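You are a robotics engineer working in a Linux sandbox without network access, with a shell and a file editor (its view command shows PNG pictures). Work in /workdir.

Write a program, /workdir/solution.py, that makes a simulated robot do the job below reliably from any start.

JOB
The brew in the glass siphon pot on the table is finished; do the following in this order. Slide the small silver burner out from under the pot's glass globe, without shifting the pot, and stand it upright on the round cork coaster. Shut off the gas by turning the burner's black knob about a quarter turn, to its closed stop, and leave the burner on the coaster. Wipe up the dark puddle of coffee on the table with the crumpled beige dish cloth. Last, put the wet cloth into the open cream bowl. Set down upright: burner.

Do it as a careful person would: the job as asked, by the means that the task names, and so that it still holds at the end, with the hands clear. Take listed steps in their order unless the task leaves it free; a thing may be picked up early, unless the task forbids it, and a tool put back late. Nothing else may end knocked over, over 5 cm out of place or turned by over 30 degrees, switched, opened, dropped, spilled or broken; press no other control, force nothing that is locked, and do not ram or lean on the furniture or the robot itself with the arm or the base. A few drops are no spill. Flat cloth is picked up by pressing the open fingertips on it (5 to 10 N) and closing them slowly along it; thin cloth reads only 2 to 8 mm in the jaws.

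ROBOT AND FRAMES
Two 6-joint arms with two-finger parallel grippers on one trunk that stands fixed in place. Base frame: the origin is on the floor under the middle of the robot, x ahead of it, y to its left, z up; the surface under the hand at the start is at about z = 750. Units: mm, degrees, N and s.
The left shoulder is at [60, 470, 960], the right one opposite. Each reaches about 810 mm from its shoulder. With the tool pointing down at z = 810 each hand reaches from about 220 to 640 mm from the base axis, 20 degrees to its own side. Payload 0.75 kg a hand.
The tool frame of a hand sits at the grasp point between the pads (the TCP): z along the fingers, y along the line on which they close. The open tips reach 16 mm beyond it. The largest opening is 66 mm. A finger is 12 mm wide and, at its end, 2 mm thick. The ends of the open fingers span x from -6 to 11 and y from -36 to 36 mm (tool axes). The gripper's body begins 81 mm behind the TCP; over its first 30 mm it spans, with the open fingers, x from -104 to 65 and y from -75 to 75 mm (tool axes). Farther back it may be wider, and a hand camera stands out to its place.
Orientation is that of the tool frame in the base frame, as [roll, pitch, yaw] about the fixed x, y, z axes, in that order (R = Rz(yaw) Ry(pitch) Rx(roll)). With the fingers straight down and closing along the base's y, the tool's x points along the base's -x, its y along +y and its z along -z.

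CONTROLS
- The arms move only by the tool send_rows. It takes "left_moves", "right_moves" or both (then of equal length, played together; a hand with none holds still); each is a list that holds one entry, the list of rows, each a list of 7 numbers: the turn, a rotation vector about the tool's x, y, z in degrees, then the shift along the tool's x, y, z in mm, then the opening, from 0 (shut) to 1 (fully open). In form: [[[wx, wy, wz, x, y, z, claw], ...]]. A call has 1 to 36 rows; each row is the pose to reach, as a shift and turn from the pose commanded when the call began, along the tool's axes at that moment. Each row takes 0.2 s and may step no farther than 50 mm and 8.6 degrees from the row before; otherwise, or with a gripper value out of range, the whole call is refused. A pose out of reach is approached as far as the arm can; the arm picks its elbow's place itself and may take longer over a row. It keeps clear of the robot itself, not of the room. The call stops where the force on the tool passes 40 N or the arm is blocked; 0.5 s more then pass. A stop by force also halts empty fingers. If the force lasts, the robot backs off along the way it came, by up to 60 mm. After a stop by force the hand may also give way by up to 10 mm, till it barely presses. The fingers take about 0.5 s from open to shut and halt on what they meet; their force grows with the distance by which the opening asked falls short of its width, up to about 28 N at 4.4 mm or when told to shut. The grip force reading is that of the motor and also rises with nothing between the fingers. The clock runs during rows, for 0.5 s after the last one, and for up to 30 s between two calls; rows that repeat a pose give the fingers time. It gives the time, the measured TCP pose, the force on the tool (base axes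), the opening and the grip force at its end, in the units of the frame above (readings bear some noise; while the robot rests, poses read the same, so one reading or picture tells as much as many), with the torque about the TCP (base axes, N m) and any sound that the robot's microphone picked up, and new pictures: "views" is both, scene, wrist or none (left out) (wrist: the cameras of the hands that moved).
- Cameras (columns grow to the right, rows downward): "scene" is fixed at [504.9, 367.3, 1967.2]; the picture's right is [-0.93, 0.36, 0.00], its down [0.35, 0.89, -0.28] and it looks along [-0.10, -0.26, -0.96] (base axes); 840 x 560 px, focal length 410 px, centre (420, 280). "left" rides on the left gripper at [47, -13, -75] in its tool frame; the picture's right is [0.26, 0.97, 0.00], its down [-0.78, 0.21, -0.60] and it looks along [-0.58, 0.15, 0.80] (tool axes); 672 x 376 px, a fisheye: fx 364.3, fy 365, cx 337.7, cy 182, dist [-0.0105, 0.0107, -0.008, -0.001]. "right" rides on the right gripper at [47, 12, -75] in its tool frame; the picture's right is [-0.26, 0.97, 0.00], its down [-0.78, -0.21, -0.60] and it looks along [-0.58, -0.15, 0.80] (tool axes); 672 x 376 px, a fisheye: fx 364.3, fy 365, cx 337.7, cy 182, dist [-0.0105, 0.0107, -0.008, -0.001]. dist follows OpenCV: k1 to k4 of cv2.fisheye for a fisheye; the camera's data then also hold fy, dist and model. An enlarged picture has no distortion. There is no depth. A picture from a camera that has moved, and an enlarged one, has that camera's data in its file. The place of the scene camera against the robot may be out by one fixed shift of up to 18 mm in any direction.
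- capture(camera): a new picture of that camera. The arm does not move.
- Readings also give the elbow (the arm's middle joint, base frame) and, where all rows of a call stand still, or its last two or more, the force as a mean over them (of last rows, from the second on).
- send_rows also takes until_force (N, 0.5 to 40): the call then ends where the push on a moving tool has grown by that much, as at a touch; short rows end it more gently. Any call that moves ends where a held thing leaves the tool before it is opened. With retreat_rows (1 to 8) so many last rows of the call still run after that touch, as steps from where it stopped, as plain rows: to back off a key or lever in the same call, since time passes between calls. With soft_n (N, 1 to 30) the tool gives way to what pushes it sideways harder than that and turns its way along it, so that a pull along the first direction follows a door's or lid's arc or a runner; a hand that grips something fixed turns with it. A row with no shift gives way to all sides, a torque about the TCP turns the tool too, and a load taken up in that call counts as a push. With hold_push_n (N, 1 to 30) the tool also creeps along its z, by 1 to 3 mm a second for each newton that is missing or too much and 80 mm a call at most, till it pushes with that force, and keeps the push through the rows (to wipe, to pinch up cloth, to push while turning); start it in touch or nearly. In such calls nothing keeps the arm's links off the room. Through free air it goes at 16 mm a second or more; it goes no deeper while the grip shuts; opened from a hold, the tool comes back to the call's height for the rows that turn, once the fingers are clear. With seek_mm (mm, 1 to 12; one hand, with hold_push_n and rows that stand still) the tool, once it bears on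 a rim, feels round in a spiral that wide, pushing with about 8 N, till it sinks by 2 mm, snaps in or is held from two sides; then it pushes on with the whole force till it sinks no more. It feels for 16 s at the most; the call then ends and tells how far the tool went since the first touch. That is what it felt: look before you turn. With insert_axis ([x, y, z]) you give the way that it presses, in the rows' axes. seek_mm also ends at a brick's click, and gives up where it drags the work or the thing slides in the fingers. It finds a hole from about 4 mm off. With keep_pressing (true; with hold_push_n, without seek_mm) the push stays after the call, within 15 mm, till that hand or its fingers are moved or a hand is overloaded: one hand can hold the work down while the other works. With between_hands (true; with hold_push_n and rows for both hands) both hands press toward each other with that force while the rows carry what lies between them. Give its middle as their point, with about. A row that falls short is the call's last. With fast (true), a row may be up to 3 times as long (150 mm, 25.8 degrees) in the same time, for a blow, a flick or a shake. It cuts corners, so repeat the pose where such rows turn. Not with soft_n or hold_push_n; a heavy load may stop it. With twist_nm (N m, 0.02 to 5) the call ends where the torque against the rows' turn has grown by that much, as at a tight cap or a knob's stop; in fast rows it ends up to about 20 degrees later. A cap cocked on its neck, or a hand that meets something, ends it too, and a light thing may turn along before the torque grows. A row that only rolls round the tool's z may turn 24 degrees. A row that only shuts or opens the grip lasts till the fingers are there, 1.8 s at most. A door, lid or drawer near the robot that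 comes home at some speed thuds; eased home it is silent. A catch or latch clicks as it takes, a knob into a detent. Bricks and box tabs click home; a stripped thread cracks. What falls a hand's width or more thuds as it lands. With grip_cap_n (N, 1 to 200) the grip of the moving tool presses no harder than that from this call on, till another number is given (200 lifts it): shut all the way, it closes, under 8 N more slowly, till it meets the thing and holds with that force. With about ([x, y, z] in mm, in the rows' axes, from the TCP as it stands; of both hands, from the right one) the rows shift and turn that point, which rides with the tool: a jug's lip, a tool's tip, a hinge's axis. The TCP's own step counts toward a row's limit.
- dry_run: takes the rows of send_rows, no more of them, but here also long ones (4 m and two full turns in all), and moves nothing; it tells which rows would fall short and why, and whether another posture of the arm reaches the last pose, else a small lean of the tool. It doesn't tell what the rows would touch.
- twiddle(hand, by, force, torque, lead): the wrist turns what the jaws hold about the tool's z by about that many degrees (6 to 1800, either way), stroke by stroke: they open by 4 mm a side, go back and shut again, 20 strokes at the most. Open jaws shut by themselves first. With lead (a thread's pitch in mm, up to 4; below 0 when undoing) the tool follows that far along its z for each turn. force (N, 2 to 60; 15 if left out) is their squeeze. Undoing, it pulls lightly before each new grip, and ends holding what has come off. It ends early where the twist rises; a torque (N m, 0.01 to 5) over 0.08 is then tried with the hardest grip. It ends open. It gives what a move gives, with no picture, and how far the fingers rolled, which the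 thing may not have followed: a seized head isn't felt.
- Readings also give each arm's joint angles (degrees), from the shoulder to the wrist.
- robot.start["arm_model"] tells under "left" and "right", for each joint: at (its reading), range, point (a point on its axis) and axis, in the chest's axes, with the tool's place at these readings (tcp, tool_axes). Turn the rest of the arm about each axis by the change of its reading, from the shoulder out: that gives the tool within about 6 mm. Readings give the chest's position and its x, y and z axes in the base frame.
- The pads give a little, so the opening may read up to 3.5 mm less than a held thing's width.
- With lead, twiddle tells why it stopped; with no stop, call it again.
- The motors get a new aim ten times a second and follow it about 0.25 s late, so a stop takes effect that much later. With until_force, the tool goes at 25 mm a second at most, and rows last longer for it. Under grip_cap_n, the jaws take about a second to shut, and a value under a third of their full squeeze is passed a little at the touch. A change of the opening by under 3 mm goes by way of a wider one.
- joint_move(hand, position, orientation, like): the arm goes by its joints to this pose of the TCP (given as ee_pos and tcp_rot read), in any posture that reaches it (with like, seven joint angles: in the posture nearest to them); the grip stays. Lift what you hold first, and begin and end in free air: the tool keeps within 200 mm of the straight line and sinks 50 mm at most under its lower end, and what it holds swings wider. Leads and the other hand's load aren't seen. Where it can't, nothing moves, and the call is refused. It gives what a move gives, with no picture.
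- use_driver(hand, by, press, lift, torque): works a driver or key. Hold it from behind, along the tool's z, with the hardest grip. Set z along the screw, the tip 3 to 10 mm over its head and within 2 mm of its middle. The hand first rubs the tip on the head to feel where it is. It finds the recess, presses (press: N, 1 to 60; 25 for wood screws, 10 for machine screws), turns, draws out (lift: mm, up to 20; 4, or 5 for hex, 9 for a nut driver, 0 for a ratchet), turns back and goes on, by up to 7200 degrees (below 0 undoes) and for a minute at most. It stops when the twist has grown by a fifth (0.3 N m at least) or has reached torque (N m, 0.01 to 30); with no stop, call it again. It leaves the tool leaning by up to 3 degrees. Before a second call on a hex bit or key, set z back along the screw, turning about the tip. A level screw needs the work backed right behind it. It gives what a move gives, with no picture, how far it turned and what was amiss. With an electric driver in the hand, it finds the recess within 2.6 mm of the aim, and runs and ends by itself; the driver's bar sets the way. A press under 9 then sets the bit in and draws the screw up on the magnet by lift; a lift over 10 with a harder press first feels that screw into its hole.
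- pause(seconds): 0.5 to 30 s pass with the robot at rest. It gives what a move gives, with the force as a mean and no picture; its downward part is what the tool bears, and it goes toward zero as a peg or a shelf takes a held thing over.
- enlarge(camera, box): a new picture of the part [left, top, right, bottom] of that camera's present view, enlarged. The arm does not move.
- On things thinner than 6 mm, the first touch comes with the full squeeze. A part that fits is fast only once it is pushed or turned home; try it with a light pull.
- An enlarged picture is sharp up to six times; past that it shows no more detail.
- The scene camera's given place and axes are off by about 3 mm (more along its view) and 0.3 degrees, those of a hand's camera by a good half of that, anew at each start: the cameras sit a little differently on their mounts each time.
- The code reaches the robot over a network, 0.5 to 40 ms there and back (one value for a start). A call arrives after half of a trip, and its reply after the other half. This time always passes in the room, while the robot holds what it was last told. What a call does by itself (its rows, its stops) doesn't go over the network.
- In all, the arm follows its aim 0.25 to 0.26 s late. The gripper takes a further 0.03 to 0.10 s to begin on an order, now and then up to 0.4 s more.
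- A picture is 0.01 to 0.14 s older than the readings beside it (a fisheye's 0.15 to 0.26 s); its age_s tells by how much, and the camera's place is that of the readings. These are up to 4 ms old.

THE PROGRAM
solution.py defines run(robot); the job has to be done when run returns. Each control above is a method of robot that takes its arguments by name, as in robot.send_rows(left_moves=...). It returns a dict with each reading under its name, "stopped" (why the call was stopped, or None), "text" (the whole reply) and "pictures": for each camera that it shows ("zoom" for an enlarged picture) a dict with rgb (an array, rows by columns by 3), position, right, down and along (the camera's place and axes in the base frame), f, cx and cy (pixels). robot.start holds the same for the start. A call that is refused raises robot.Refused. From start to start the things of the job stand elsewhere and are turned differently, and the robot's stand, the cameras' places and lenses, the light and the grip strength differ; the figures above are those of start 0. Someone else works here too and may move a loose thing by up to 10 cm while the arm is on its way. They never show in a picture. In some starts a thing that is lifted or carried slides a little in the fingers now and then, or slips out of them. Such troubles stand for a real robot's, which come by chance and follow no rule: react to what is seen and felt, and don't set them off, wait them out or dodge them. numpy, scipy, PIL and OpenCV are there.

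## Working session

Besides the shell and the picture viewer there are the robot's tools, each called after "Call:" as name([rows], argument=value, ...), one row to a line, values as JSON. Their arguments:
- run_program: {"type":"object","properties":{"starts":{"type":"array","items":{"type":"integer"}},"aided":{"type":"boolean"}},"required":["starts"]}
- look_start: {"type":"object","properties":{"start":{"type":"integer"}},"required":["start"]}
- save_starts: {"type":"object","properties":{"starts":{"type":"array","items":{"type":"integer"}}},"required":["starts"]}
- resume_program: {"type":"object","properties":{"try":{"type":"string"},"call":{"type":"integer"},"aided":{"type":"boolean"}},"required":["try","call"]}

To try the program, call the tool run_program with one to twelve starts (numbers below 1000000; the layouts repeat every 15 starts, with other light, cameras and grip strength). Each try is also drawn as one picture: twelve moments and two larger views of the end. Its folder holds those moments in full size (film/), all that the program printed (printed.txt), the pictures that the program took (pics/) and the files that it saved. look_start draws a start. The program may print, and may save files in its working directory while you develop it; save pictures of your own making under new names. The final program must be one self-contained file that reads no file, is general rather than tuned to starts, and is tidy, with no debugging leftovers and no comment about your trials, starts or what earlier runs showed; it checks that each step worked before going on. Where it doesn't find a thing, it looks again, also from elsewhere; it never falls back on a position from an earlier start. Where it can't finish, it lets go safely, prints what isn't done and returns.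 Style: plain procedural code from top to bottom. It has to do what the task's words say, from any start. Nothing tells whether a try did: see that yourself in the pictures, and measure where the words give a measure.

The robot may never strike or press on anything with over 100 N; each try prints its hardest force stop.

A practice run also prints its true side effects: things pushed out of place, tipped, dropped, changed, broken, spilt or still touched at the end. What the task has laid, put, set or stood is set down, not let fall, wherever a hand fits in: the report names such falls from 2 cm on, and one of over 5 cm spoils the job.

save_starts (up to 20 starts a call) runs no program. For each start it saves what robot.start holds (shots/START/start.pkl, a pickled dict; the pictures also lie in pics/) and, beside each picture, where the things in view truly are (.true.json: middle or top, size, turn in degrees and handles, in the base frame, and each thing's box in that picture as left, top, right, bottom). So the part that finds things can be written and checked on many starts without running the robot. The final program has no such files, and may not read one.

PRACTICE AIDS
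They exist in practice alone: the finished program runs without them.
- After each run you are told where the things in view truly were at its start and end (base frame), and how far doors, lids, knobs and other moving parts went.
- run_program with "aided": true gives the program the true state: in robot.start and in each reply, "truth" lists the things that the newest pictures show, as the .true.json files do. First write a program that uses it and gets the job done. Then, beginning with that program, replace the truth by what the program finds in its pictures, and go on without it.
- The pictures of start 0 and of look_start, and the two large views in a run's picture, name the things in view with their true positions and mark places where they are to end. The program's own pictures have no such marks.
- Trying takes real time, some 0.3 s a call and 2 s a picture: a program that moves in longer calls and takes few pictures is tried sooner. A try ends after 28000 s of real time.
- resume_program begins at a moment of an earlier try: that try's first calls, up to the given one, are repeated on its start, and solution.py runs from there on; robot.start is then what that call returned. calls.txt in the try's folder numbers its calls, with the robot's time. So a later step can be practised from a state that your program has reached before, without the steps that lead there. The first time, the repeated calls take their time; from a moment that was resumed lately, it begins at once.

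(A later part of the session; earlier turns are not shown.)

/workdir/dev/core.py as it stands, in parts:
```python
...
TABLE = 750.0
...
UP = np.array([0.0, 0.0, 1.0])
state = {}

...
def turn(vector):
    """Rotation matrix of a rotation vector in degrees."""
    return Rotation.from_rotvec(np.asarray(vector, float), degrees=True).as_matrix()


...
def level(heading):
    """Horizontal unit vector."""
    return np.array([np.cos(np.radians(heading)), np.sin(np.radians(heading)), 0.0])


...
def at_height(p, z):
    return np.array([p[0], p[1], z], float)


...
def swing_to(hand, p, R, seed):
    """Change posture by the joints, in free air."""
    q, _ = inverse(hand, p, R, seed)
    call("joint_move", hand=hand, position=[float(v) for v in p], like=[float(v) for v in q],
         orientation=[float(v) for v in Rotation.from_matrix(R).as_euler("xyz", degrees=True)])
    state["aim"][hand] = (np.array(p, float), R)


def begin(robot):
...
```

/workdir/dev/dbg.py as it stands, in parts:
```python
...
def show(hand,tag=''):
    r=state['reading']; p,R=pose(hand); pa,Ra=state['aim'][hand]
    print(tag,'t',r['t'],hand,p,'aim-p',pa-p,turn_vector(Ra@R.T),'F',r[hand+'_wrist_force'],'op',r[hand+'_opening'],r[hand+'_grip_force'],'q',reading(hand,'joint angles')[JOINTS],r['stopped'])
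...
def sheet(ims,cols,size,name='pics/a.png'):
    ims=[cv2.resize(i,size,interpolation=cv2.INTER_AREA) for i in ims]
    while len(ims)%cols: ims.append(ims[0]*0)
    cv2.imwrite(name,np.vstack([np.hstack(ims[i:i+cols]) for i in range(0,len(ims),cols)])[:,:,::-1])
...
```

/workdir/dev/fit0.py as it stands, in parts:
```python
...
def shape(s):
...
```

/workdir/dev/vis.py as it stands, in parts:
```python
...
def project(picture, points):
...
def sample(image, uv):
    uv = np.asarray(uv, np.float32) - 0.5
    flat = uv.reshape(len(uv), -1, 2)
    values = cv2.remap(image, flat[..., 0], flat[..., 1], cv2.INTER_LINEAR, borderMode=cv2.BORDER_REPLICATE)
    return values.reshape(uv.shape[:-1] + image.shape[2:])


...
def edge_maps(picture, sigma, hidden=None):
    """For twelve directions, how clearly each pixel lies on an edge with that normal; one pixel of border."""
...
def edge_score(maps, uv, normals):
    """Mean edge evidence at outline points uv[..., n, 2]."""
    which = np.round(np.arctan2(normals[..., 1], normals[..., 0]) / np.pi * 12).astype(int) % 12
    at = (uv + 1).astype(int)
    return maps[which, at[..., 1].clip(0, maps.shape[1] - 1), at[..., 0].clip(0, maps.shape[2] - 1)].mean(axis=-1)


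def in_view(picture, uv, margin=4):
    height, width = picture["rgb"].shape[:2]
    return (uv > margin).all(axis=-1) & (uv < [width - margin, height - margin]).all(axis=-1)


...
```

View /workdir/pics/a.png

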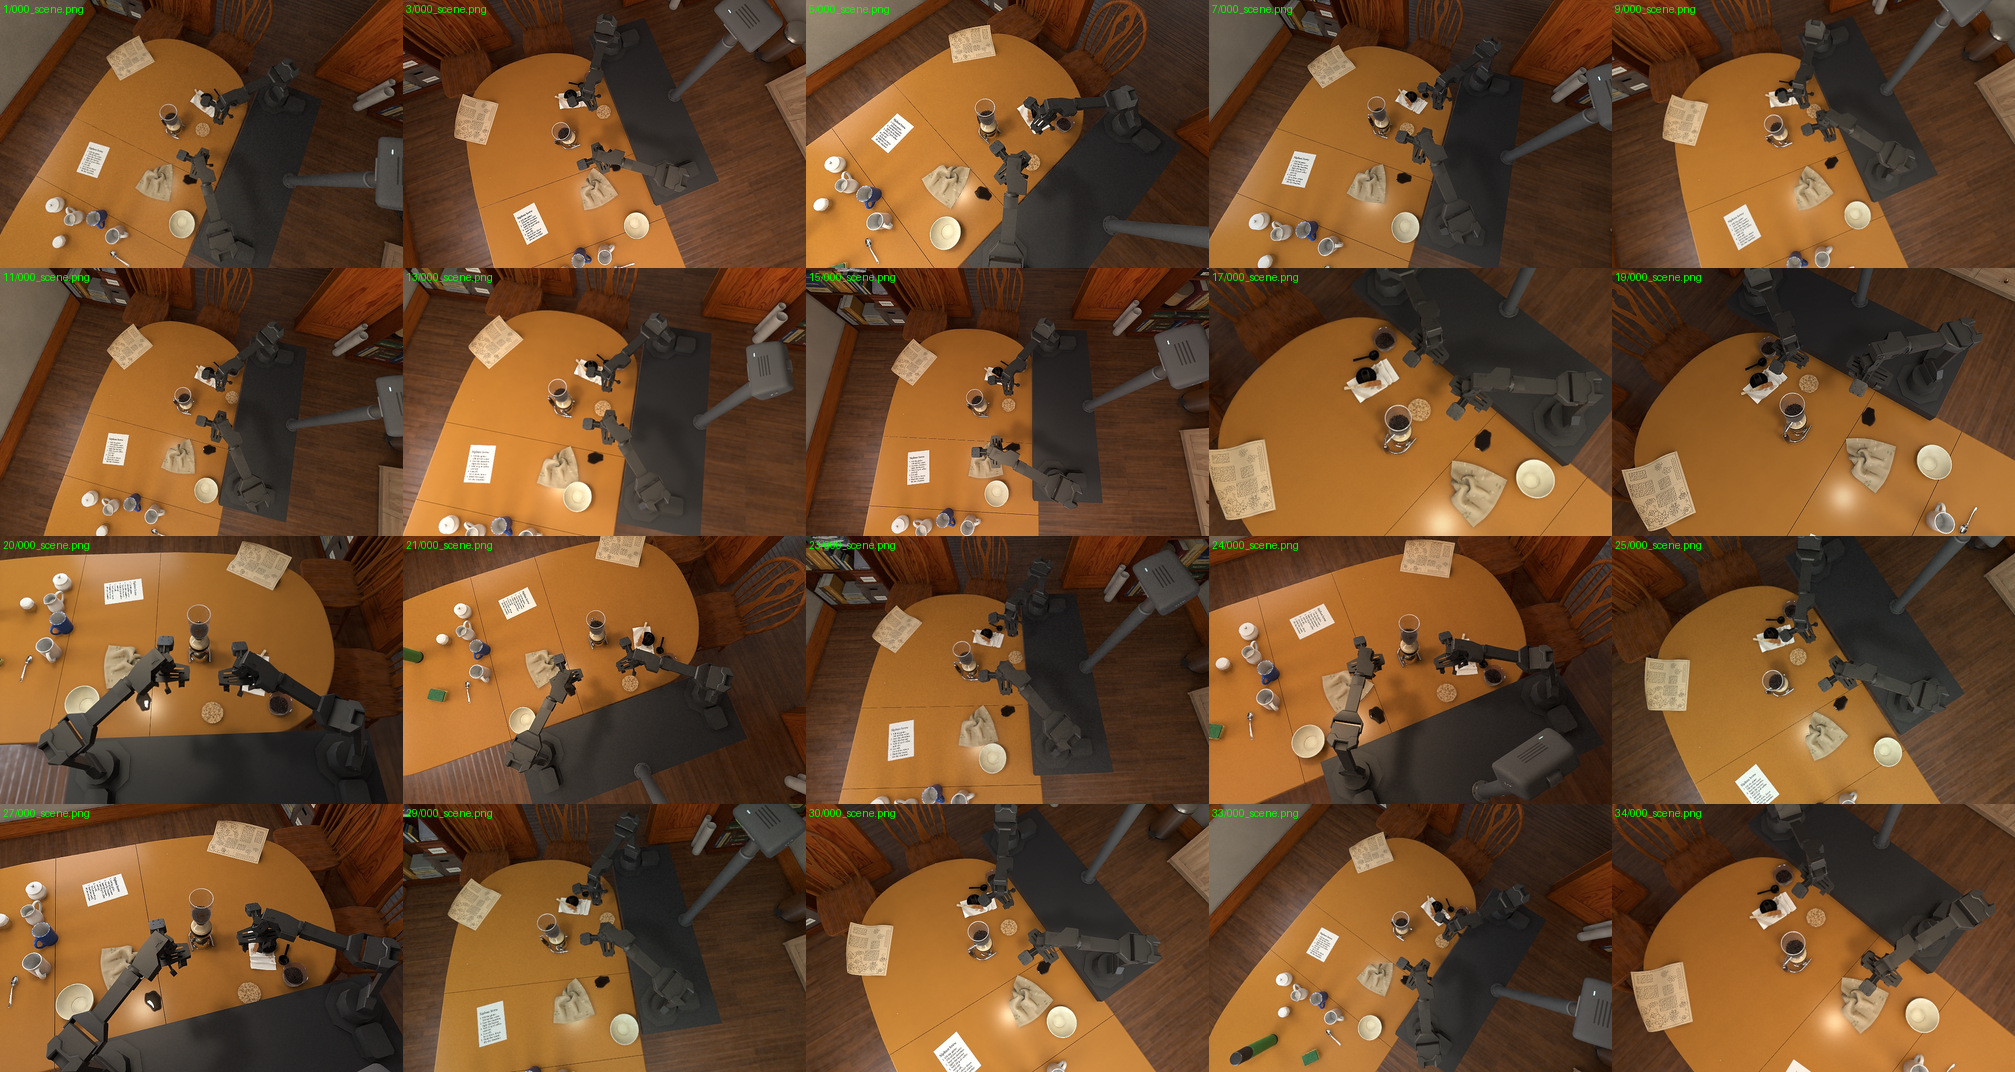

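Call:
run_program(starts=[20,13,29], aided=true)

```text
start 20: the program ran to its end; ended at 15 s after 20 calls; force stops 0; side effects: none; picture: runs/012_start20/film.png
truly, at the start (base frame, mm): butane burner middle [580.0, 80.0, 792.0], turned -180.0 degrees; coaster middle [289.0, 31.0, 753.0], turned 161.0 degrees; gas knob middle [580.0, 117.0, 789.0], turned to 90.0 degrees (shut 0.0, open 120.0); beige dish cloth middle [546.0, 439.0, 761.0], its own corners [[571.0, 416.0, 753.0], [509.0, 305.0, 754.0], [419.0, 523.0, 754.0], [655.0, 538.0, 755.0]], 68% lying open; cream waste bowl middle [340.0, 602.0, 784.0], turned 67.0 degrees; glass brewing chamber middle [580.0, 80.0, 979.0], turned 180.0 degrees; smoked plastic grounds cup middle [309.0, -271.0, 778.0], turned 172.0 degrees; paper towel middle [471.0, -183.0, 753.0], its own corners [[588.0, -154.0, 752.0], [392.0, -105.0, 760.0], [361.0, -215.0, 751.0], [564.0, -265.0, 751.0]], 93% lying open; black coffee scoop middle [420.0, -280.0, 756.0], turned 142.0 degrees; black chamber stand middle [488.0, -214.0, 786.0], turned -180.0 degrees; bamboo stirring paddle middle [527.0, -196.0, 772.0], turned 142.0 degrees; igniter button middle [580.0, 47.0, 795.0], slid to -0.0 (shut 0.0, open 4.0); glass siphon pot middle [604.0, 80.0, 850.0], turned 180.0 degrees
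truly, at the end (base frame, mm): butane burner middle [580.0, 80.0, 792.0], turned -180.0 degrees; coaster middle [289.0, 31.0, 753.0], turned 161.0 degrees; gas knob middle [580.0, 117.0, 789.0], turned to 90.0 degrees (shut 0.0, open 120.0); beige dish cloth middle [546.0, 439.0, 761.0], its own corners [[571.0, 416.0, 753.0], [509.0, 305.0, 754.0], [419.0, 523.0, 754.0], [655.0, 538.0, 755.0]], 68% lying open; cream waste bowl middle [340.0, 602.0, 784.0], turned 67.0 degrees; mug middle [600.0, 800.0, 797.0], turned -160.0 degrees; smoked plastic grounds cup middle [309.0, -271.0, 778.0], turned 172.0 degrees; black coffee scoop middle [420.0, -280.0, 756.0], turned 142.0 degrees; black chamber stand middle [488.0, -214.0, 786.0], turned -180.0 degrees; teaspoon middle [540.0, 930.0, 757.0], turned -10.0 degrees
truly, parts that move: gas knob turns from 0 (shut) to 120 (open) degrees: 90 at the start, 90 to 90 on the way, 90 at the end; igniter button slides from 0 (shut) to 4 (open) mm: -0 at the start, -0 to -0 on the way, -0 at the end

start 13: the program ran to its end; ended at 15 s after 20 calls; force stops 0; side effects: none; picture: runs/012_start13/film.png
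truly, at the start (base frame, mm): butane burner middle [580.0, 30.0, 792.0], turned -180.0 degrees; coaster middle [365.0, -7.0, 753.0], turned 39.0 degrees; gas knob middle [580.0, 67.0, 789.0], turned to 90.0 degrees (shut 0.0, open 120.0); beige dish cloth middle [545.0, 389.0, 761.0], its own corners [[571.0, 366.0, 753.0], [509.0, 255.0, 754.0], [424.0, 462.0, 772.0], [652.0, 490.0, 755.0]], 68% lying open; cream waste bowl middle [407.0, 517.0, 784.0], turned 3.0 degrees; glass brewing chamber middle [580.0, 30.0, 979.0], turned 180.0 degrees; igniter button middle [580.0, -3.0, 795.0], slid to -0.0 (shut 0.0, open 4.0); paper towel middle [471.0, -233.0, 753.0], its own corners [[588.0, -204.0, 752.0], [392.0, -155.0, 760.0], [361.0, -265.0, 751.0], [564.0, -315.0, 751.0]], 93% lying open; glass siphon pot middle [604.0, 30.0, 850.0], turned 180.0 degrees; bamboo stirring paddle middle [527.0, -246.0, 772.0], turned 142.0 degrees; black chamber stand middle [488.0, -264.0, 786.0], turned -180.0 degrees; smoked plastic grounds cup middle [309.0, -321.0, 778.0], turned 172.0 degrees; black coffee scoop middle [420.0, -330.0, 756.0], turned 142.0 degrees
truly, at the end (base frame, mm): butane burner middle [580.0, 30.0, 792.0], turned -180.0 degrees; coaster middle [365.0, -7.0, 753.0], turned 39.0 degrees; gas knob middle [580.0, 67.0, 789.0], turned to 90.0 degrees (shut 0.0, open 120.0); beige dish cloth middle [545.0, 389.0, 761.0], its own corners [[571.0, 366.0, 753.0], [509.0, 255.0, 754.0], [424.0, 462.0, 772.0], [652.0, 490.0, 755.0]], 68% lying open; cream waste bowl middle [407.0, 517.0, 784.0], turned 3.0 degrees; smoked plastic grounds cup middle [309.0, -321.0, 778.0], turned 172.0 degrees; mug middle [600.0, 750.0, 797.0], turned -160.0 degrees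; black coffee scoop middle [420.0, -330.0, 756.0], turned 142.0 degrees; black chamber stand middle [488.0, -264.0, 786.0], turned -180.0 degrees; bamboo stirring paddle middle [527.0, -246.0, 772.0], turned 142.0 degrees; paper towel middle [471.0, -233.0, 753.0], its own corners [[588.0, -204.0, 752.0], [392.0, -155.0, 760.0], [361.0, -265.0, 751.0], [564.0, -315.0, 751.0]], 93% lying open; teaspoon middle [540.0, 880.0, 757.0], turned -10.0 degrees; mug middle [750.0, 730.0, 797.0], turned 150.0 degrees
truly, parts that move: gas knob turns from 0 (shut) to 120 (open) degrees: 90 at the start, 90 to 90 on the way, 90 at the end; igniter button slides from 0 (shut) to 4 (open) mm: -0 at the start, -0 to -0 on the way, -0 at the end

start 29: the program ran to its end; ended at 14 s after 20 calls; force stops 0; side effects: none; picture: runs/012_start29/film.png
truly, at the start (base frame, mm): butane burner middle [580.0, 30.0, 792.0], turned -180.0 degrees; coaster middle [267.0, -107.0, 753.0], turned -131.0 degrees; gas knob middle [580.0, 67.0, 789.0], turned to 90.0 degrees (shut 0.0, open 120.0); beige dish cloth middle [546.0, 389.0, 761.0], its own corners [[571.0, 366.0, 753.0], [509.0, 255.0, 754.0], [419.0, 473.0, 754.0], [655.0, 488.0, 755.0]], 68% lying open; cream waste bowl middle [269.0, 564.0, 784.0], turned -92.0 degrees; glass brewing chamber middle [580.0, 30.0, 979.0], turned 180.0 degrees; smoked plastic grounds cup middle [309.0, -321.0, 778.0], turned 172.0 degrees; paper towel middle [471.0, -233.0, 753.0], its own corners [[588.0, -204.0, 752.0], [392.0, -155.0, 760.0], [361.0, -265.0, 751.0], [564.0, -315.0, 751.0]], 93% lying open; black chamber stand middle [488.0, -264.0, 786.0], turned -180.0 degrees; black coffee scoop middle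 [420.0, -330.0, 756.0], turned 142.0 degrees; bamboo stirring paddle middle [527.0, -246.0, 772.0], turned 142.0 degrees; igniter button middle [580.0, -3.0, 795.0], slid to -0.0 (shut 0.0, open 4.0); glass siphon pot middle [604.0, 30.0, 850.0], turned 180.0 degrees
truly, at the end (base frame, mm): butane burner middle [580.0, 30.0, 792.0], turned -180.0 degrees; coaster middle [267.0, -107.0, 753.0], turned -131.0 degrees; gas knob middle [580.0, 67.0, 789.0], turned to 90.0 degrees (shut 0.0, open 120.0); beige dish cloth middle [546.0, 389.0, 761.0], its own corners [[571.0, 366.0, 753.0], [509.0, 255.0, 754.0], [419.0, 473.0, 754.0], [655.0, 488.0, 755.0]], 68% lying open; cream waste bowl middle [269.0, 564.0, 784.0], turned -92.0 degrees; smoked plastic grounds cup middle [309.0, -321.0, 778.0], turned 172.0 degrees; black coffee scoop middle [420.0, -330.0, 756.0], turned 142.0 degrees; black chamber stand middle [488.0, -264.0, 786.0], turned -180.0 degrees; bamboo stirring paddle middle [527.0, -246.0, 772.0], turned 142.0 degrees; mug middle [600.0, 750.0, 797.0], turned -160.0 degrees; paper towel middle [471.0, -233.0, 753.0], its own corners [[588.0, -204.0, 752.0], [392.0, -155.0, 760.0], [361.0, -265.0, 751.0], [564.0, -315.0, 751.0]], 93% lying open
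truly, parts that move: gas knob turns from 0 (shut) to 120 (open) degrees: 90 at the start, 90 to 90 on the way, 90 at the end; igniter button slides from 0 (shut) to 4 (open) mm: -0 at the start, -0 to -0 on the way, -0 at the end
```

```bash
cd /workdir; python3 - <<'E'
import glob,pickle,cv2,numpy as np
ims=[]
for r in sorted(glob.glob('runs/01[12]_*')):
    for n in ('Apot','Apuddle','Ba','hL','Wbowl'):
        z=pickle.load(open(f'{r}/{n}.pkl','rb')); im=z['rgb'] if n[0]!='h' else z['rgb'][::-1,::-1]
        if r.endswith('24'): print(n,im.shape,z['f'])
        ims.append(cv2.resize(im,(400,267),interpolation=cv2.INTER_AREA))
cv2.imwrite('pics/a.png',np.vstack([np.hstack(ims[i:i+5]) for i in range(0,len(ims),5)])[:,:,::-1])
E
```

```text
Apot (560, 840, 3) 2351.0
Apuddle (560, 840, 3) 3799.6
Ba (560, 840, 3) 1225.3
hL (376, 672, 3) 364.3
Wbowl (560, 840, 3) 3482.9
```

View /workdir/pics/a.png

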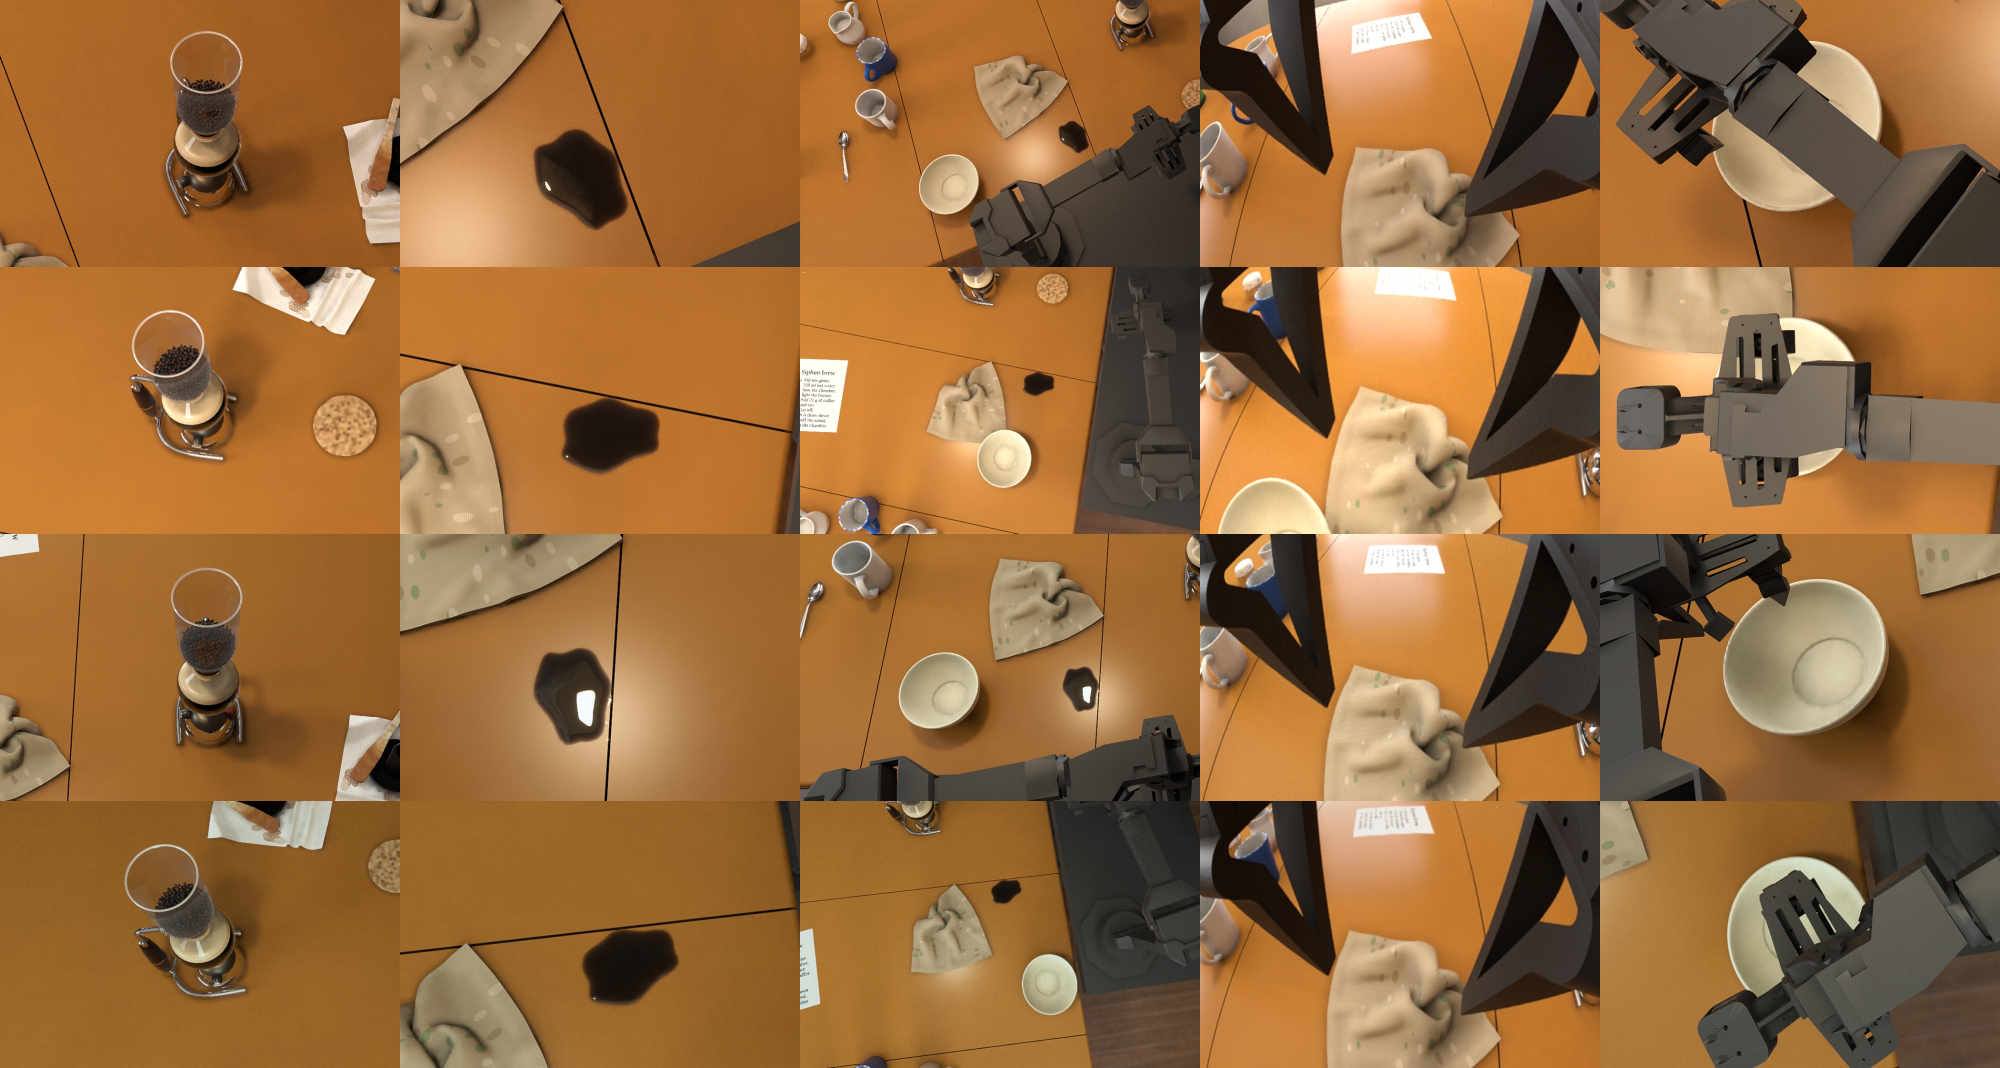

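```bash
cd /workdir; cat > dev/off.py <<'E'
import pickle,json,glob,sys
for f in ('core','vis','scene','dbg'):
    try: exec(open(f'/workdir/dev/{f}.py').read())
    except FileNotFoundError: pass
def start(s):
    st=pickle.load(open(f'/workdir/shots/{s}/start.pkl','rb'))
    T={}
    for f in glob.glob(f'/workdir/shots/{s}/pics/*.true.json'):
        j=json.load(open(f)); j=j if isinstance(j,list) else j.get('things',j)
        for t in j: T[t['name']]=t
    class Rb: start=st
    begin(Rb)
    return st,T
def ld(p): return pickle.load(open(p,'rb'))
E
cat > dev/c3.py <<'E'
exec(open('/workdir/dev/off.py').read())
np.set_printoptions(precision=2)
def disc(pic,c,r):
    g=np.stack(np.meshgrid(*[np.arange(-r,r+1,3.)]*2),-1).reshape(-1,2); g=g[np.hypot(*g.T)<r]
    return sample(pic['rgb'].astype(np.float32),project(pic,np.c_[g,0*g[:,0]]+c)[:,None])[:,0]
for s in range(0,35,1):
    st,T=start(s); pic=st['pictures']['scene']
    t=disc(pic,[550,200,750],350); t=t[(t[:,0]-t[:,2]>0.55*t[:,0])]; tm=np.median(t,0)
    out=f'{s} {tm.round()} '
    for n,r,z in (('beige dish cloth',60,765),('cream waste bowl',60,818),('coaster',35,756)):
        if n in T:
            m=np.median(disc(pic,at_height(T[n]['centre'],z),r),0)
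            out+=f'| {m[0]/tm[0]:.2f} {m[1]/m[0]/(tm[1]/tm[0]):.2f} {m[2]/m[1]:.2f} '
    t=disc(pic,[450,400,750],280); t=t[t[:,0]>1.12*tm[0]]
    m=np.median(disc(pic,[20,0,750],80),0); out+=f'| plate {m[0]/tm[0]:.2f} {m[1]/m[0]/(tm[1]/tm[0]):.2f} {m[2]/m[1]:.2f}'
    if s%2==0 or s>26: print(out)
E
python3 dev/c3.py
```

```text
Traceback (most recent call last):
  File "/workdir/dev/c3.py", line 8, in <module>
    t=disc(pic,[550,200,750],350); t=t[(t[:,0]-t[:,2]>0.55*t[:,0])]; tm=np.median(t,0)
  File "/workdir/dev/c3.py", line 5, in disc
    return sample(pic['rgb'].astype(np.float32),project(pic,np.c_[g,0*g[:,0]]+c)[:,None])[:,0]
           ~~~~~~^^^^^^^^^^^^^^^^^^^^^^^^^^^^^^^^^^^^^^^^^^^^^^^^^^^^^^^^^^^^^^^^^^^^^^^^
  File "<string>", line 28, in sample
cv2.error: OpenCV(4.12.0) /io/opencv/modules/imgproc/src/imgwarp.cpp:1713: error: (-215:Assertion failed) dst.cols < SHRT_MAX && dst.rows < SHRT_MAX && src.cols < SHRT_MAX && src.rows < SHRT_MAX in function 'remap'
```

```bash
cd /workdir; sed -i 's/np.arange(-r,r+1,3.)/np.arange(-r,r+1,5.)/' dev/c3.py; python3 dev/c3.py
```

```text
0 [203. 126.  52.] | 1.00 1.35 0.76 | 1.23 1.45 0.81 | 0.94 1.18 0.63 | plate 0.20 1.45 0.94
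2 [198. 130.  56.] | 0.98 1.33 0.77 | 1.23 1.44 0.83 | 0.84 1.11 0.64 | plate 0.21 1.45 0.96
4 [128.  80.  31.] | 1.00 1.37 0.76 | 1.27 1.48 0.82 | 0.99 1.19 0.64 | plate 0.22 1.49 0.97
6 [184. 116.  49.] | 0.98 1.34 0.77 | 1.17 1.45 0.82 | 0.96 1.19 0.66 | plate 0.24 1.46 0.96
8 [166. 100.  39.] | 0.97 1.37 0.74 | 1.26 1.48 0.80 | 0.94 1.20 0.63 | plate 0.24 1.47 0.92
10 [183. 119.  50.] | 1.00 1.34 0.77 | 1.26 1.45 0.82 | 0.99 1.19 0.64 | plate 0.21 1.45 0.96
12 [178. 116.  49.] | 0.98 1.34 0.77 | 1.26 1.45 0.83 | 0.92 1.18 0.67 | plate 0.28 1.47 0.96
14 [193. 116.  46.] | 0.97 1.35 0.73 | 1.27 1.45 0.78 | 0.94 1.19 0.63 | plate 0.22 1.44 0.89
16 [171. 112.  47.] | 0.99 1.35 0.77 | 1.23 1.47 0.83 | 1.00 1.20 0.65 | plate 0.21 1.47 0.96
18 [169. 108.  46.] | 0.98 1.35 0.76 | 1.23 1.43 0.81 | 0.94 1.19 0.66 | plate 0.27 1.48 0.97
20 [166. 109.  47.] | 1.01 1.33 0.76 | 1.20 1.41 0.79 | 1.02 1.18 0.66 | plate 0.22 1.45 0.95
22 [189. 115.  44.] | 1.01 1.35 0.73 | 1.22 1.47 0.78 | 1.00 1.19 0.61 | plate 0.23 1.47 0.91
24 [169. 101.  39.] | 0.95 1.34 0.72 | 1.24 1.45 0.77 | 0.98 1.19 0.62 | plate 0.29 1.45 0.88
26 [190. 122.  50.] | 1.02 1.35 0.76 | 1.25 1.46 0.81 | 0.85 1.17 0.65 | plate 0.21 1.45 0.93
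27 [171. 110.  47.] | 0.83 1.28 0.77 | 1.18 1.43 0.82 | 0.93 1.19 0.67 | plate 0.23 1.45 0.96
28 [185. 120.  51.] | 1.02 1.35 0.77 | 1.26 1.43 0.82 | 1.01 1.17 0.65 | plate 0.22 1.45 0.95
29 [160. 107.  43.] | 0.99 1.36 0.77 | 1.23 1.48 0.82 | 0.91 1.19 0.65 | plate 0.19 1.49 0.97
30 [188. 122.  51.] | 0.98 1.35 0.78 | 1.24 1.46 0.83 | 0.99 1.18 0.65 | plate 0.24 1.48 0.98
31 [178. 114.  45.] | 0.98 1.34 0.73 | 1.26 1.46 0.79 | 0.98 1.18 0.62 | plate 0.21 1.45 0.90
32 [188. 120.  51.] | 0.98 1.34 0.76 | 1.24 1.44 0.82 | 0.97 1.18 0.66 | plate 0.25 1.48 0.97
33 [173. 112.  48.] | 0.98 1.35 0.77 | 1.27 1.45 0.83 | 0.91 1.18 0.66 | plate 0.21 1.47 0.97
34 [175. 108.  42.] | 0.98 1.36 0.74 | 1.33 1.49 0.80 | 1.01 1.20 0.63 | plate 0.25 1.48 0.94
```

```bash
cd /workdir; cat > dev/scene.py <<'E'


# ---------------------------------------------------------------- the table from above

WORK_MIDDLE, WORK_HALF = np.array([470.0, 230.0, TABLE]), np.array([330.0, 640.0])
COASTER_RADIUS, COASTER_TOP = 50.0, TABLE + 6
BOWL_RADIUS, BOWL_RIM = 75.0, TABLE + 68
CHAMBER_RADIUS, CHAMBER_RIM = 44.0, TABLE + 355


def grid_round(middle, half, mm):
    xs, ys = (np.arange(-h, h + 0.01, mm) for h in np.broadcast_to(half, 2))
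    return np.stack(np.meshgrid(xs, ys, [0.0], indexing="ij"), axis=-1)[:, :, 0] + middle


def circle(radius, count=48):
    return radius * np.array([level(a) for a in np.arange(count) * 360 / count])


def disc(pixels):
    return cv2.getStructuringElement(cv2.MORPH_ELLIPSE, (int(pixels) | 1,) * 2)


def colours_at(picture, places):
    return sample(cv2.GaussianBlur(picture["rgb"].astype(np.float32), (0, 0), 0.8), project(picture, places))


def table_colour(picture):
    places = grid_round(WORK_MIDDLE, WORK_HALF, 6.0)
    rgb = colours_at(picture, places)[in_view(picture, project(picture, places))]
    wood = rgb[(rgb[:, 2] < 0.45 * rgb[:, 0]) & (rgb[:, 0] > 50)]
    return np.median(wood if len(wood) > 20 else rgb, axis=0) if len(rgb) else np.ones(3)


def tints(picture, places):
    """Brightness and paleness (both 1 for the bare table) and blueness (1 for grey) at these places."""
    table = picture.setdefault("table", table_colour(picture))
    r, g, b = np.moveaxis(np.maximum(colours_at(picture, places), 1), -1, 0)
    return r / table[0], g / r * table[0] / table[1], b / g


def curve_scores(picture, points, tangents, places, mm):
    """How well a curve in space lies on edges, when it is put at each of the places. Blur: about mm."""
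    middle = places.reshape(-1, 3).mean(axis=0)
    pixels = picture["f"] / np.linalg.norm(middle - picture["position"])
    maps = picture.setdefault(("edges", mm), None)
    if maps is None:
        maps = picture["edges", mm] = edge_maps(picture, max(0.8, mm * pixels))
    along = project(picture, middle + points + tangents) - project(picture, middle + points)
    return edge_score(maps, project(picture, places[..., None, :] + points), along[:, ::-1] * [1, -1])


def ring_scores(picture, radius, places, mm):
    return curve_scores(picture, circle(radius), np.cross(UP, circle(1.0)), places, mm)


def best_of(places, scores):
    return places.reshape(-1, 3)[scores.argmax()], float(scores.max())


def share_within(mask, mm, inner, outer):
    """The share of a mask in the ring round each of its cells."""
    distance = np.linalg.norm(grid_round(np.zeros(3), outer // mm * mm, mm), axis=-1)
    ring = ((distance >= inner) & (distance <= outer)).astype(np.float32)
    return cv2.filter2D(mask.astype(np.float32), -1, ring / ring.sum(), borderType=cv2.BORDER_REPLICATE)


def coaster_in(picture, middle, half, mm, inner=0.0):
    """The coaster's middle and a score; with `inner`, only the cork outside of that radius has to show."""
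    places = grid_round(at_height(middle, COASTER_TOP), np.add(half, 50), mm)
    bright, pale, blue = tints(picture, places)
    cork = (bright > 0.45) & (bright < 1.3) & (pale > 1.07) & (pale < 1.3) & (blue > 0.5) & (blue < 0.78)
    colour = share_within(cork, mm, inner, COASTER_RADIUS - 1) - share_within(cork, mm, COASTER_RADIUS + 4, COASTER_RADIUS + 14)
    likely = colour > 0.6 * colour.max()
    if not likely.any():
        return middle, 0.0
    return best_of(places[likely], colour[likely] * ring_scores(picture, COASTER_RADIUS, places[likely], 0.5 * mm + 0.5))


def bowl_in(picture, middle, half, mm):
    places = grid_round(at_height(middle, BOWL_RIM), np.add(half, 80), mm)
    bright, pale, blue = tints(picture, places)
    cream = (bright > 0.8) & (pale > 1.38) & (blue > 0.7) & (blue < 0.9)
    colour = share_within(cream, mm, BOWL_RADIUS - 7, BOWL_RADIUS) - share_within(cream, mm, BOWL_RADIUS + 3, BOWL_RADIUS + 12)
    likely = colour > 0.5 * colour.max()
    if not likely.any():
        return middle, 0.0
    return best_of(places[likely], np.sqrt(colour[likely]) * ring_scores(picture, BOWL_RADIUS, places[likely], 0.5 * mm + 0.5))


def chamber_in(picture):
    """The pot's axis, from the rim of its glass chamber with the dark grounds under it."""
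    places = grid_round(WORK_MIDDLE, WORK_HALF, 3.0)
    dark = share_within(tints(picture, places + 235 * UP)[0] < 0.55, 3.0, 0, 24) > 0.6
    blue = tints(picture, places + (CHAMBER_RIM - TABLE) * UP)[2].clip(0, 1)
    rim = share_within(blue, 3.0, CHAMBER_RADIUS - 2.5, CHAMBER_RADIUS + 0.5) - share_within(blue, 3.0, CHAMBER_RADIUS + 5, CHAMBER_RADIUS + 9)
    likely = dark & (rim > 0.03)
    if not likely.any():
        return WORK_MIDDLE, 0.0
    scores = ring_scores(picture, CHAMBER_RADIUS + 1, places[likely] + (CHAMBER_RIM - TABLE) * UP, 1.5)
    return best_of(places[likely], scores * np.sqrt(rim[likely]))


def blobs(mask):
    count, labels = cv2.connectedComponents(mask.astype(np.uint8))
    return sorted((labels == k for k in range(1, count)), key=lambda blob: -blob.sum())


def filled(mask):
    contours = cv2.findContours(mask.astype(np.uint8), cv2.RETR_EXTERNAL, cv2.CHAIN_APPROX_SIMPLE)[0]
    return cv2.drawContours(np.zeros(mask.shape, np.uint8), contours, -1, 1, -1) > 0


def opened(mask, pixels):
    return cv2.morphologyEx(mask.astype(np.uint8), cv2.MORPH_OPEN, disc(pixels)) > 0


def beige(picture, places):
    bright, pale, blue = tints(picture, places)
    return (bright > 0.3) & (pale > 1.24 + 0.5 * np.maximum(bright - 1.05, 0)) & (pale < 1.43) & (blue > 0.6) & (blue < 0.86)


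def bowl_cover(picture, places, bowl, margin):
    """Which of the places the bowl hides from the camera."""
    covered = np.zeros(places.shape[:-1], bool)
    for z, radius in ((BOWL_RIM, BOWL_RADIUS), (BOWL_RIM - 25, BOWL_RADIUS - 10), (TABLE + 15, BOWL_RADIUS - 28)):
        sight = picture["position"] - places
        covered |= np.linalg.norm((places + sight * (z - places[..., 2:]) / sight[..., 2:] - bowl)[..., :2], axis=-1) < radius + margin
    return covered


def cloth_in(picture, bowl):
    """Places on a 3 mm grid that the cloth covers, outside of the bowl."""
    places = grid_round(WORK_MIDDLE + 10 * UP, WORK_HALF, 3.0)
    mask = beige(picture, places) & ~bowl_cover(picture, places, bowl, 4) & in_view(picture, project(picture, places))
    mask = opened(filled(cv2.morphologyEx(opened(mask, 3).astype(np.uint8), cv2.MORPH_CLOSE, disc(5))), 7)
    for blob in blobs(mask):
        if blob.sum() * 9 > 5000 and np.linalg.norm(places[blob].mean(axis=0) - SHOULDER["left"]) < 680:
            return places[blob]
    return None


def puddle_in(picture, others):
    """Places on a 2 mm grid that the puddle covers: a dark, even patch with bare table round it."""
    places = grid_round(WORK_MIDDLE, WORK_HALF, 2.0)
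    bright, pale, blue = tints(picture, places)
    found = []
    for blob in blobs(opened(filled(opened(bright < 0.55, 3)), 7)):
        middle, area = places[blob].mean(axis=0), blob.sum() * 4
        if 800 < area < 15000 and min(np.linalg.norm((middle - other)[:2]) for other in others) > 110:
            rim = (cv2.dilate(blob.astype(np.uint8), disc(15)) - cv2.dilate(blob.astype(np.uint8), disc(7))) > 0
            bare = np.mean((bright[rim] > 0.6) & (blue[rim] < 0.84))
            brown = np.mean(blue[blob] < 1.0) * np.mean(np.abs(bright[blob] - np.median(bright[blob])) < 0.12)
            found.append((bare * brown * (np.linalg.norm(middle - SHOULDER["left"]) < 680), places[blob]))
    score, patch = max(found, key=lambda f: f[0], default=(0, None))
    return patch if score > 0.35 else None
E
sed -i 's/^state = {}/SHOULDER = {"left": np.array([60.0, 470.0, 960.0]), "right": np.array([60.0, -470.0, 960.0])}\nstate = {}/' dev/core.py
cat > dev/c4.py <<'E'
exec(open('/workdir/dev/off.py').read())
import time
def test(tag,pic,T):
    t0=time.time(); out=f'{tag} '
    def e(p,n): return (p-T[n]['centre'])[:2].round() if n in T else '?'
    B,q=chamber_in(pic); out+=f'pot {e(B,"glass brewing chamber")} {q:.2f} '
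    C,q=coaster_in(pic,WORK_MIDDLE,WORK_HALF,3.0); out+=f'coa {e(C,"coaster")} {q:.2f} '
    W,q=bowl_in(pic,WORK_MIDDLE,WORK_HALF,3.0); out+=f'bowl {e(W,"cream waste bowl")} {q:.2f} '
    L=cloth_in(pic,W); out+='cloth '+(f'{e(L.mean(0),"beige dish cloth")} {len(L)*9//1000} ' if L is not None else 'None ')
    P=puddle_in(pic,[B]); out+='pud '+(f'{(P.mean(0)-B)[:2].round()} {len(P)*4}' if P is not None else 'None')
    print(out,'%.1f'%(time.time()-t0))
np.set_printoptions(precision=0)
for s in range(35):
    st,T=start(s); test(s,st['pictures']['scene'],T)
for r in sorted(glob.glob('runs/01[12]_*')):
    for n in 'AB': test(r[-2:]+n,ld(f'{r}/{n}.pkl'),ld(r+'/T.pkl'))
E
python3 dev/c4.py
```

```text
0 pot [ -6. -14.] 0.35 coa [-11. -17.] 0.41 bowl [ -6. -10.] 0.69 cloth [-14.  -0.] 37 pud [-227.  267.] 4628 0.6
1 pot [  4. -12.] 0.31 coa [  4. -12.] 0.70 bowl [  4. -11.] 0.68 cloth [-6. -0.] 37 pud None 0.5
2 pot [ 3. -5.] 0.33 coa [ 1. -1.] 0.29 bowl [1. 0.] 0.65 cloth [-8. 11.] 37 pud [-227.  269.] 4572 0.5
3 pot [ 9. -5.] 0.36 coa [ 8. -3.] 0.70 bowl [12.  2.] 0.72 cloth [-24. -31.] 50 pud None 0.5
4 pot [ 6. -7.] 0.33 coa [ 6. -5.] 0.70 bowl [ 2. -1.] 0.72 cloth [-6.  9.] 37 pud None 0.5
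5 pot [7. 5.] 0.34 coa [5. 7.] 0.32 bowl [ 5. 12.] 0.72 cloth [-5. 20.] 37 pud [-227.  269.] 4592 0.6
6 pot [ -2. -12.] 0.34 coa [ -1. -14.] 0.68 bowl [ -3. -12.] 0.69 cloth [-12.   0.] 37 pud None 0.6
7 pot [  4. -14.] 0.32 coa [  6. -14.] 0.40 bowl [ 8. -9.] 0.67 cloth [-3.  0.] 37 pud [-223.  268.] 4628 0.6
8 pot [-3.  3.] 0.34 coa [-1.  5.] 0.67 bowl [-5.  5.] 0.70 cloth [-12.  16.] 37 pud None 0.6
9 pot [-12. -14.] 0.37 coa [-15. -10.] 0.36 bowl [-11. -10.] 0.68 cloth [-21.   0.] 37 pud [-226.  268.] 4524 0.6
10 pot [ 10. -14.] 0.30 coa [  8. -11.] 0.67 bowl [11. -7.] 0.64 cloth [0. 4.] 37 pud [-226.  271.] 4436 0.6
11 pot [12. -5.] 0.32 coa [10. -4.] 0.63 bowl [13.  0.] 0.67 cloth [ 3. 10.] 37 pud [-227.  269.] 4500 0.5
12 pot [3. 1.] 0.33 coa [-2.  3.] 0.67 bowl [-1.  6.] 0.71 cloth [-10.  23.] 35 pud [-228.  269.] 4664 0.6
13 pot [13. -8.] 0.33 coa [10. -3.] 0.48 bowl [10. -2.] 0.64 cloth [5. 7.] 36 pud [-227.  271.] 4560 0.5
14 pot [1. 4.] 0.31 coa [-6.  4.] 0.64 bowl [-5. 11.] 0.67 cloth [-13.  17.] 37 pud None 0.5
15 pot [-3. 10.] 0.32 coa [-8. 10.] 0.68 bowl [-9. 11.] 0.73 cloth [-45.  19.] 41 pud [-230.  263.] 4724 0.5
16 pot [13. -3.] 0.35 coa [13. -3.] 0.71 bowl [10. -2.] 0.68 cloth [ 3. 10.] 37 pud [-227.  266.] 4488 0.4
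17 pot [-9.  4.] 0.35 coa [-11.   8.] 0.54 bowl [-8.  9.] 0.74 cloth [-17.  20.] 37 pud [-226.  269.] 4656 0.5
18 pot [-9. -8.] 0.35 coa [-13.  -6.] 0.47 bowl [-15.  -7.] 0.68 cloth [-10.  36.] 24 pud [ 17. 293.] 5344 0.5
19 pot [-3. -1.] 0.41 coa [-3.  1.] 0.72 bowl [-1.  2.] 0.73 cloth [-10.  13.] 37 pud [-224.  268.] 4808 0.4
20 pot [ -8. -10.] 0.35 coa [-4. -8.] 0.74 bowl [ -4. -12.] 0.32 cloth [-3. 18.] 26 pud None 0.5
21 pot [7. 0.] 0.33 coa [ 5. -2.] 0.73 bowl [3. 0.] 0.40 cloth [-96.  18.] 60 pud None 0.6
22 pot [ 10. -11.] 0.37 coa [  9. -11.] 0.51 bowl [ 8. -9.] 0.73 cloth [-1.  3.] 37 pud [-226.  266.] 4596 0.5
23 pot [6. 6.] 0.36 coa [8. 8.] 0.63 bowl [4. 5.] 0.65 cloth [-4. 19.] 37 pud [-226.  265.] 4560 0.5
24 pot [-3. -8.] 0.33 coa [-6. -4.] 0.69 bowl [-2. -1.] 0.70 cloth [  3. -26.] 58 pud [-226.  268.] 4552 0.4
25 pot [1. 4.] 0.36 coa [-4.  7.] 0.72 bowl [-4. 11.] 0.69 cloth [-12.  19.] 37 pud [-231.  269.] 4444 0.4
26 pot [ 6. -8.] 0.35 coa [ 7. -7.] 0.69 bowl [ 7. -9.] 0.69 cloth [-3.  1.] 36 pud [-225.  264.] 4420 0.4
27 pot [-6. 10.] 0.37 coa [-5. 12.] 0.56 bowl [-7. 12.] 0.55 cloth [13. 55.] 20 pud [-223.  264.] 3704 0.4
28 pot [-5. -2.] 0.36 coa [-5.  0.] 0.72 bowl [-2.  1.] 0.67 cloth [-13.   8.] 36 pud None 0.4
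29 pot [4. 1.] 0.36 coa [3. 1.] 0.41 bowl [4. 2.] 0.66 cloth [-5. 12.] 37 pud [-225.  265.] 4492 0.4
30 pot [  0. -11.] 0.39 coa [-2. -8.] 0.73 bowl [ 3. -7.] 0.68 cloth [-7.  4.] 37 pud None 0.4
31 pot [1. 6.] 0.37 coa [4. 6.] 0.73 bowl [1. 1.] 0.71 cloth [-8. 15.] 36 pud [-224.  262.] 4544 0.4
32 pot [-3. -8.] 0.34 coa [-5. -7.] 0.53 bowl [-5. -3.] 0.72 cloth [-14.   7.] 37 pud None 0.4
33 pot [ 0. -2.] 0.32 coa [-4.  3.] 0.41 bowl [0. 5.] 0.67 cloth [-9. 13.] 37 pud None 0.4
34 pot [ 3. 11.] 0.40 coa [ 3. 13.] 0.66 bowl [ 2. 14.] 0.73 cloth [ 0. 25.] 33 pud None 0.4
24A pot [-3. -8.] 0.32 coa [-6. -4.] 0.69 bowl [-2. -1.] 0.24 cloth [-13.   8.] 38 pud [-226.  268.] 4496 0.4
24B pot [-3. -8.] 0.32 coa [-6. -4.] 0.50 bowl [-2. -1.] 0.72 cloth [-13.   8.] 38 pud [-226.  268.] 4488 0.4
13A pot [13. -8.] 0.33 coa [10. -3.] 0.72 bowl [10. -2.] 0.43 cloth [5. 7.] 36 pud [-227.  271.] 4524 0.4
13B pot [13. -8.] 0.33 coa [10. -3.] 0.72 bowl [10. -2.] 0.63 cloth [5. 8.] 36 pud [-227.  271.] 4532 0.4
20A pot [ -8. -10.] 0.36 coa [-4. -8.] 0.74 bowl [ -1. -12.] 0.67 cloth [-16.  -4.] 36 pud [-214.  271.] 3060 0.4
20B pot [ -8. -10.] 0.36 coa [-4. -8.] 0.74 bowl [ -1. -12.] 0.66 cloth [-16.  -4.] 36 pud [-214.  271.] 3080 0.4
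29A pot [4. 1.] 0.37 coa [3. 1.] 0.66 bowl [7. 2.] 0.33 cloth [-5. 11.] 37 pud [-225.  265.] 4436 0.4
29B pot [4. 1.] 0.36 coa [3. 1.] 0.65 bowl [4. 2.] 0.65 cloth [-5. 12.] 37 pud [-225.  265.] 4448 0.4
```

```bash
cd /workdir; cat >> dev/scene.py <<'E'


def stand_edges(picture, axis, yaw):
    """The visible edges of the pot's U-shaped foot and its handle, from the axis; at yaw 0 the foot opens along -x."""
    bend = [49.5 * level(a) for a in np.arange(-90, 91, 6)]
    foot = np.array([(x, -49.5, 0) for x in range(-47, 0, 4)] + bend + [(x, 49.5, 0) for x in range(-3, -48, -4)]) + 4.2 * UP
    handle = np.array([(83, 0, z) for z in range(40, 135, 6)], float)
    points, tangents = [], []
    for middle, radius in ((foot, 4.0), (handle, np.interp(handle[:, 2], [35, 70, 140], [9.5, 13, 10])[:, None])):
        middle = middle @ turn(UP * yaw).T
        along = np.gradient(middle, axis=0)
        across = np.cross(along, picture["position"] - axis - middle)
        across *= radius / np.linalg.norm(across, axis=1)[:, None]
        points += [middle + across, middle - across]
        tangents += [along / 10] * 2
    points, tangents = np.concatenate(points), np.concatenate(tangents)
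    sight = picture["position"] - axis - points
    seen = np.ones(len(points), bool)
    for z, radius in ((10, 41), (35, 33), (120, 46), (140, 49), (160, 44), (240, 44), (275, 44), (310, 44), (345, 44)):
        passing = points + sight * (z - points[:, 2:]) / sight[:, 2:]
        seen &= (points[:, 2] > z) | (np.linalg.norm(passing[:, :2], axis=1) > radius + 2)
    return points[seen], tangents[seen]


def stand_in(picture, axis):
    """The pot's axis at the table, its yaw, and a score."""
    yaws = np.arange(-180, 180, 4.0)
    for half, mm, blur, spread in ((9, 1.5, 1.5, 4), (2.4, 0.4, 0.7, 0)):
        places, found = grid_round(axis, half, mm), []
        for yaw in yaws:
            points, tangents = stand_edges(picture, axis, yaw)
            scores = curve_scores(picture, points, tangents, places, blur) - 0.2
            found.append((*best_of(places, scores * np.sqrt(len(points) / 100)), yaw))
        axis, score, yaw = max(found, key=lambda f: f[1])
        yaws = yaw + np.arange(-spread, spread + 0.1, 0.5)
    return axis, yaw, score
E
cat > dev/c5.py <<'E'
exec(open('/workdir/dev/off.py').read())
import time
ims=[]
for r in sorted(glob.glob('runs/01[12]_*')):
    T=ld(r+'/T.pkl'); B,q=chamber_in(ld(r+'/A.pkl')); z=ld(r+'/Apot.pkl'); t0=time.time()
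    a,yaw,q=stand_in(z,B); print(r,a-B,yaw,round(q,2),time.time()-t0)
    im=cv2.resize(z['rgb'],None,fx=2,fy=2)
    for u in project(z,a+stand_edges(z,a,yaw)[0]): cv2.circle(im,(int(2*u[0]),int(2*u[1])),2,(0,255,0),-1)
    c=(2*project(z,a+[15,0,40])).astype(int); ims.append(im[max(0,c[1]-270):c[1]+230,c[0]-250:c[0]+250])
sheet(ims,4,(500,500))
E
python3 dev/c5.py
```

```text
runs/011_start24 [9.1 1.6 0. ] 2.0 0.31 0.4488363265991211
runs/012_start13 [-1.6  3.4  0. ] 1.5 0.26 0.4906017780303955
runs/012_start20 [11.   0.5  0. ] 0.0 0.3 0.45798635482788086
runs/012_start29 [ 9.  -1.1  0. ] -8.5 0.19 0.4608287811279297
```

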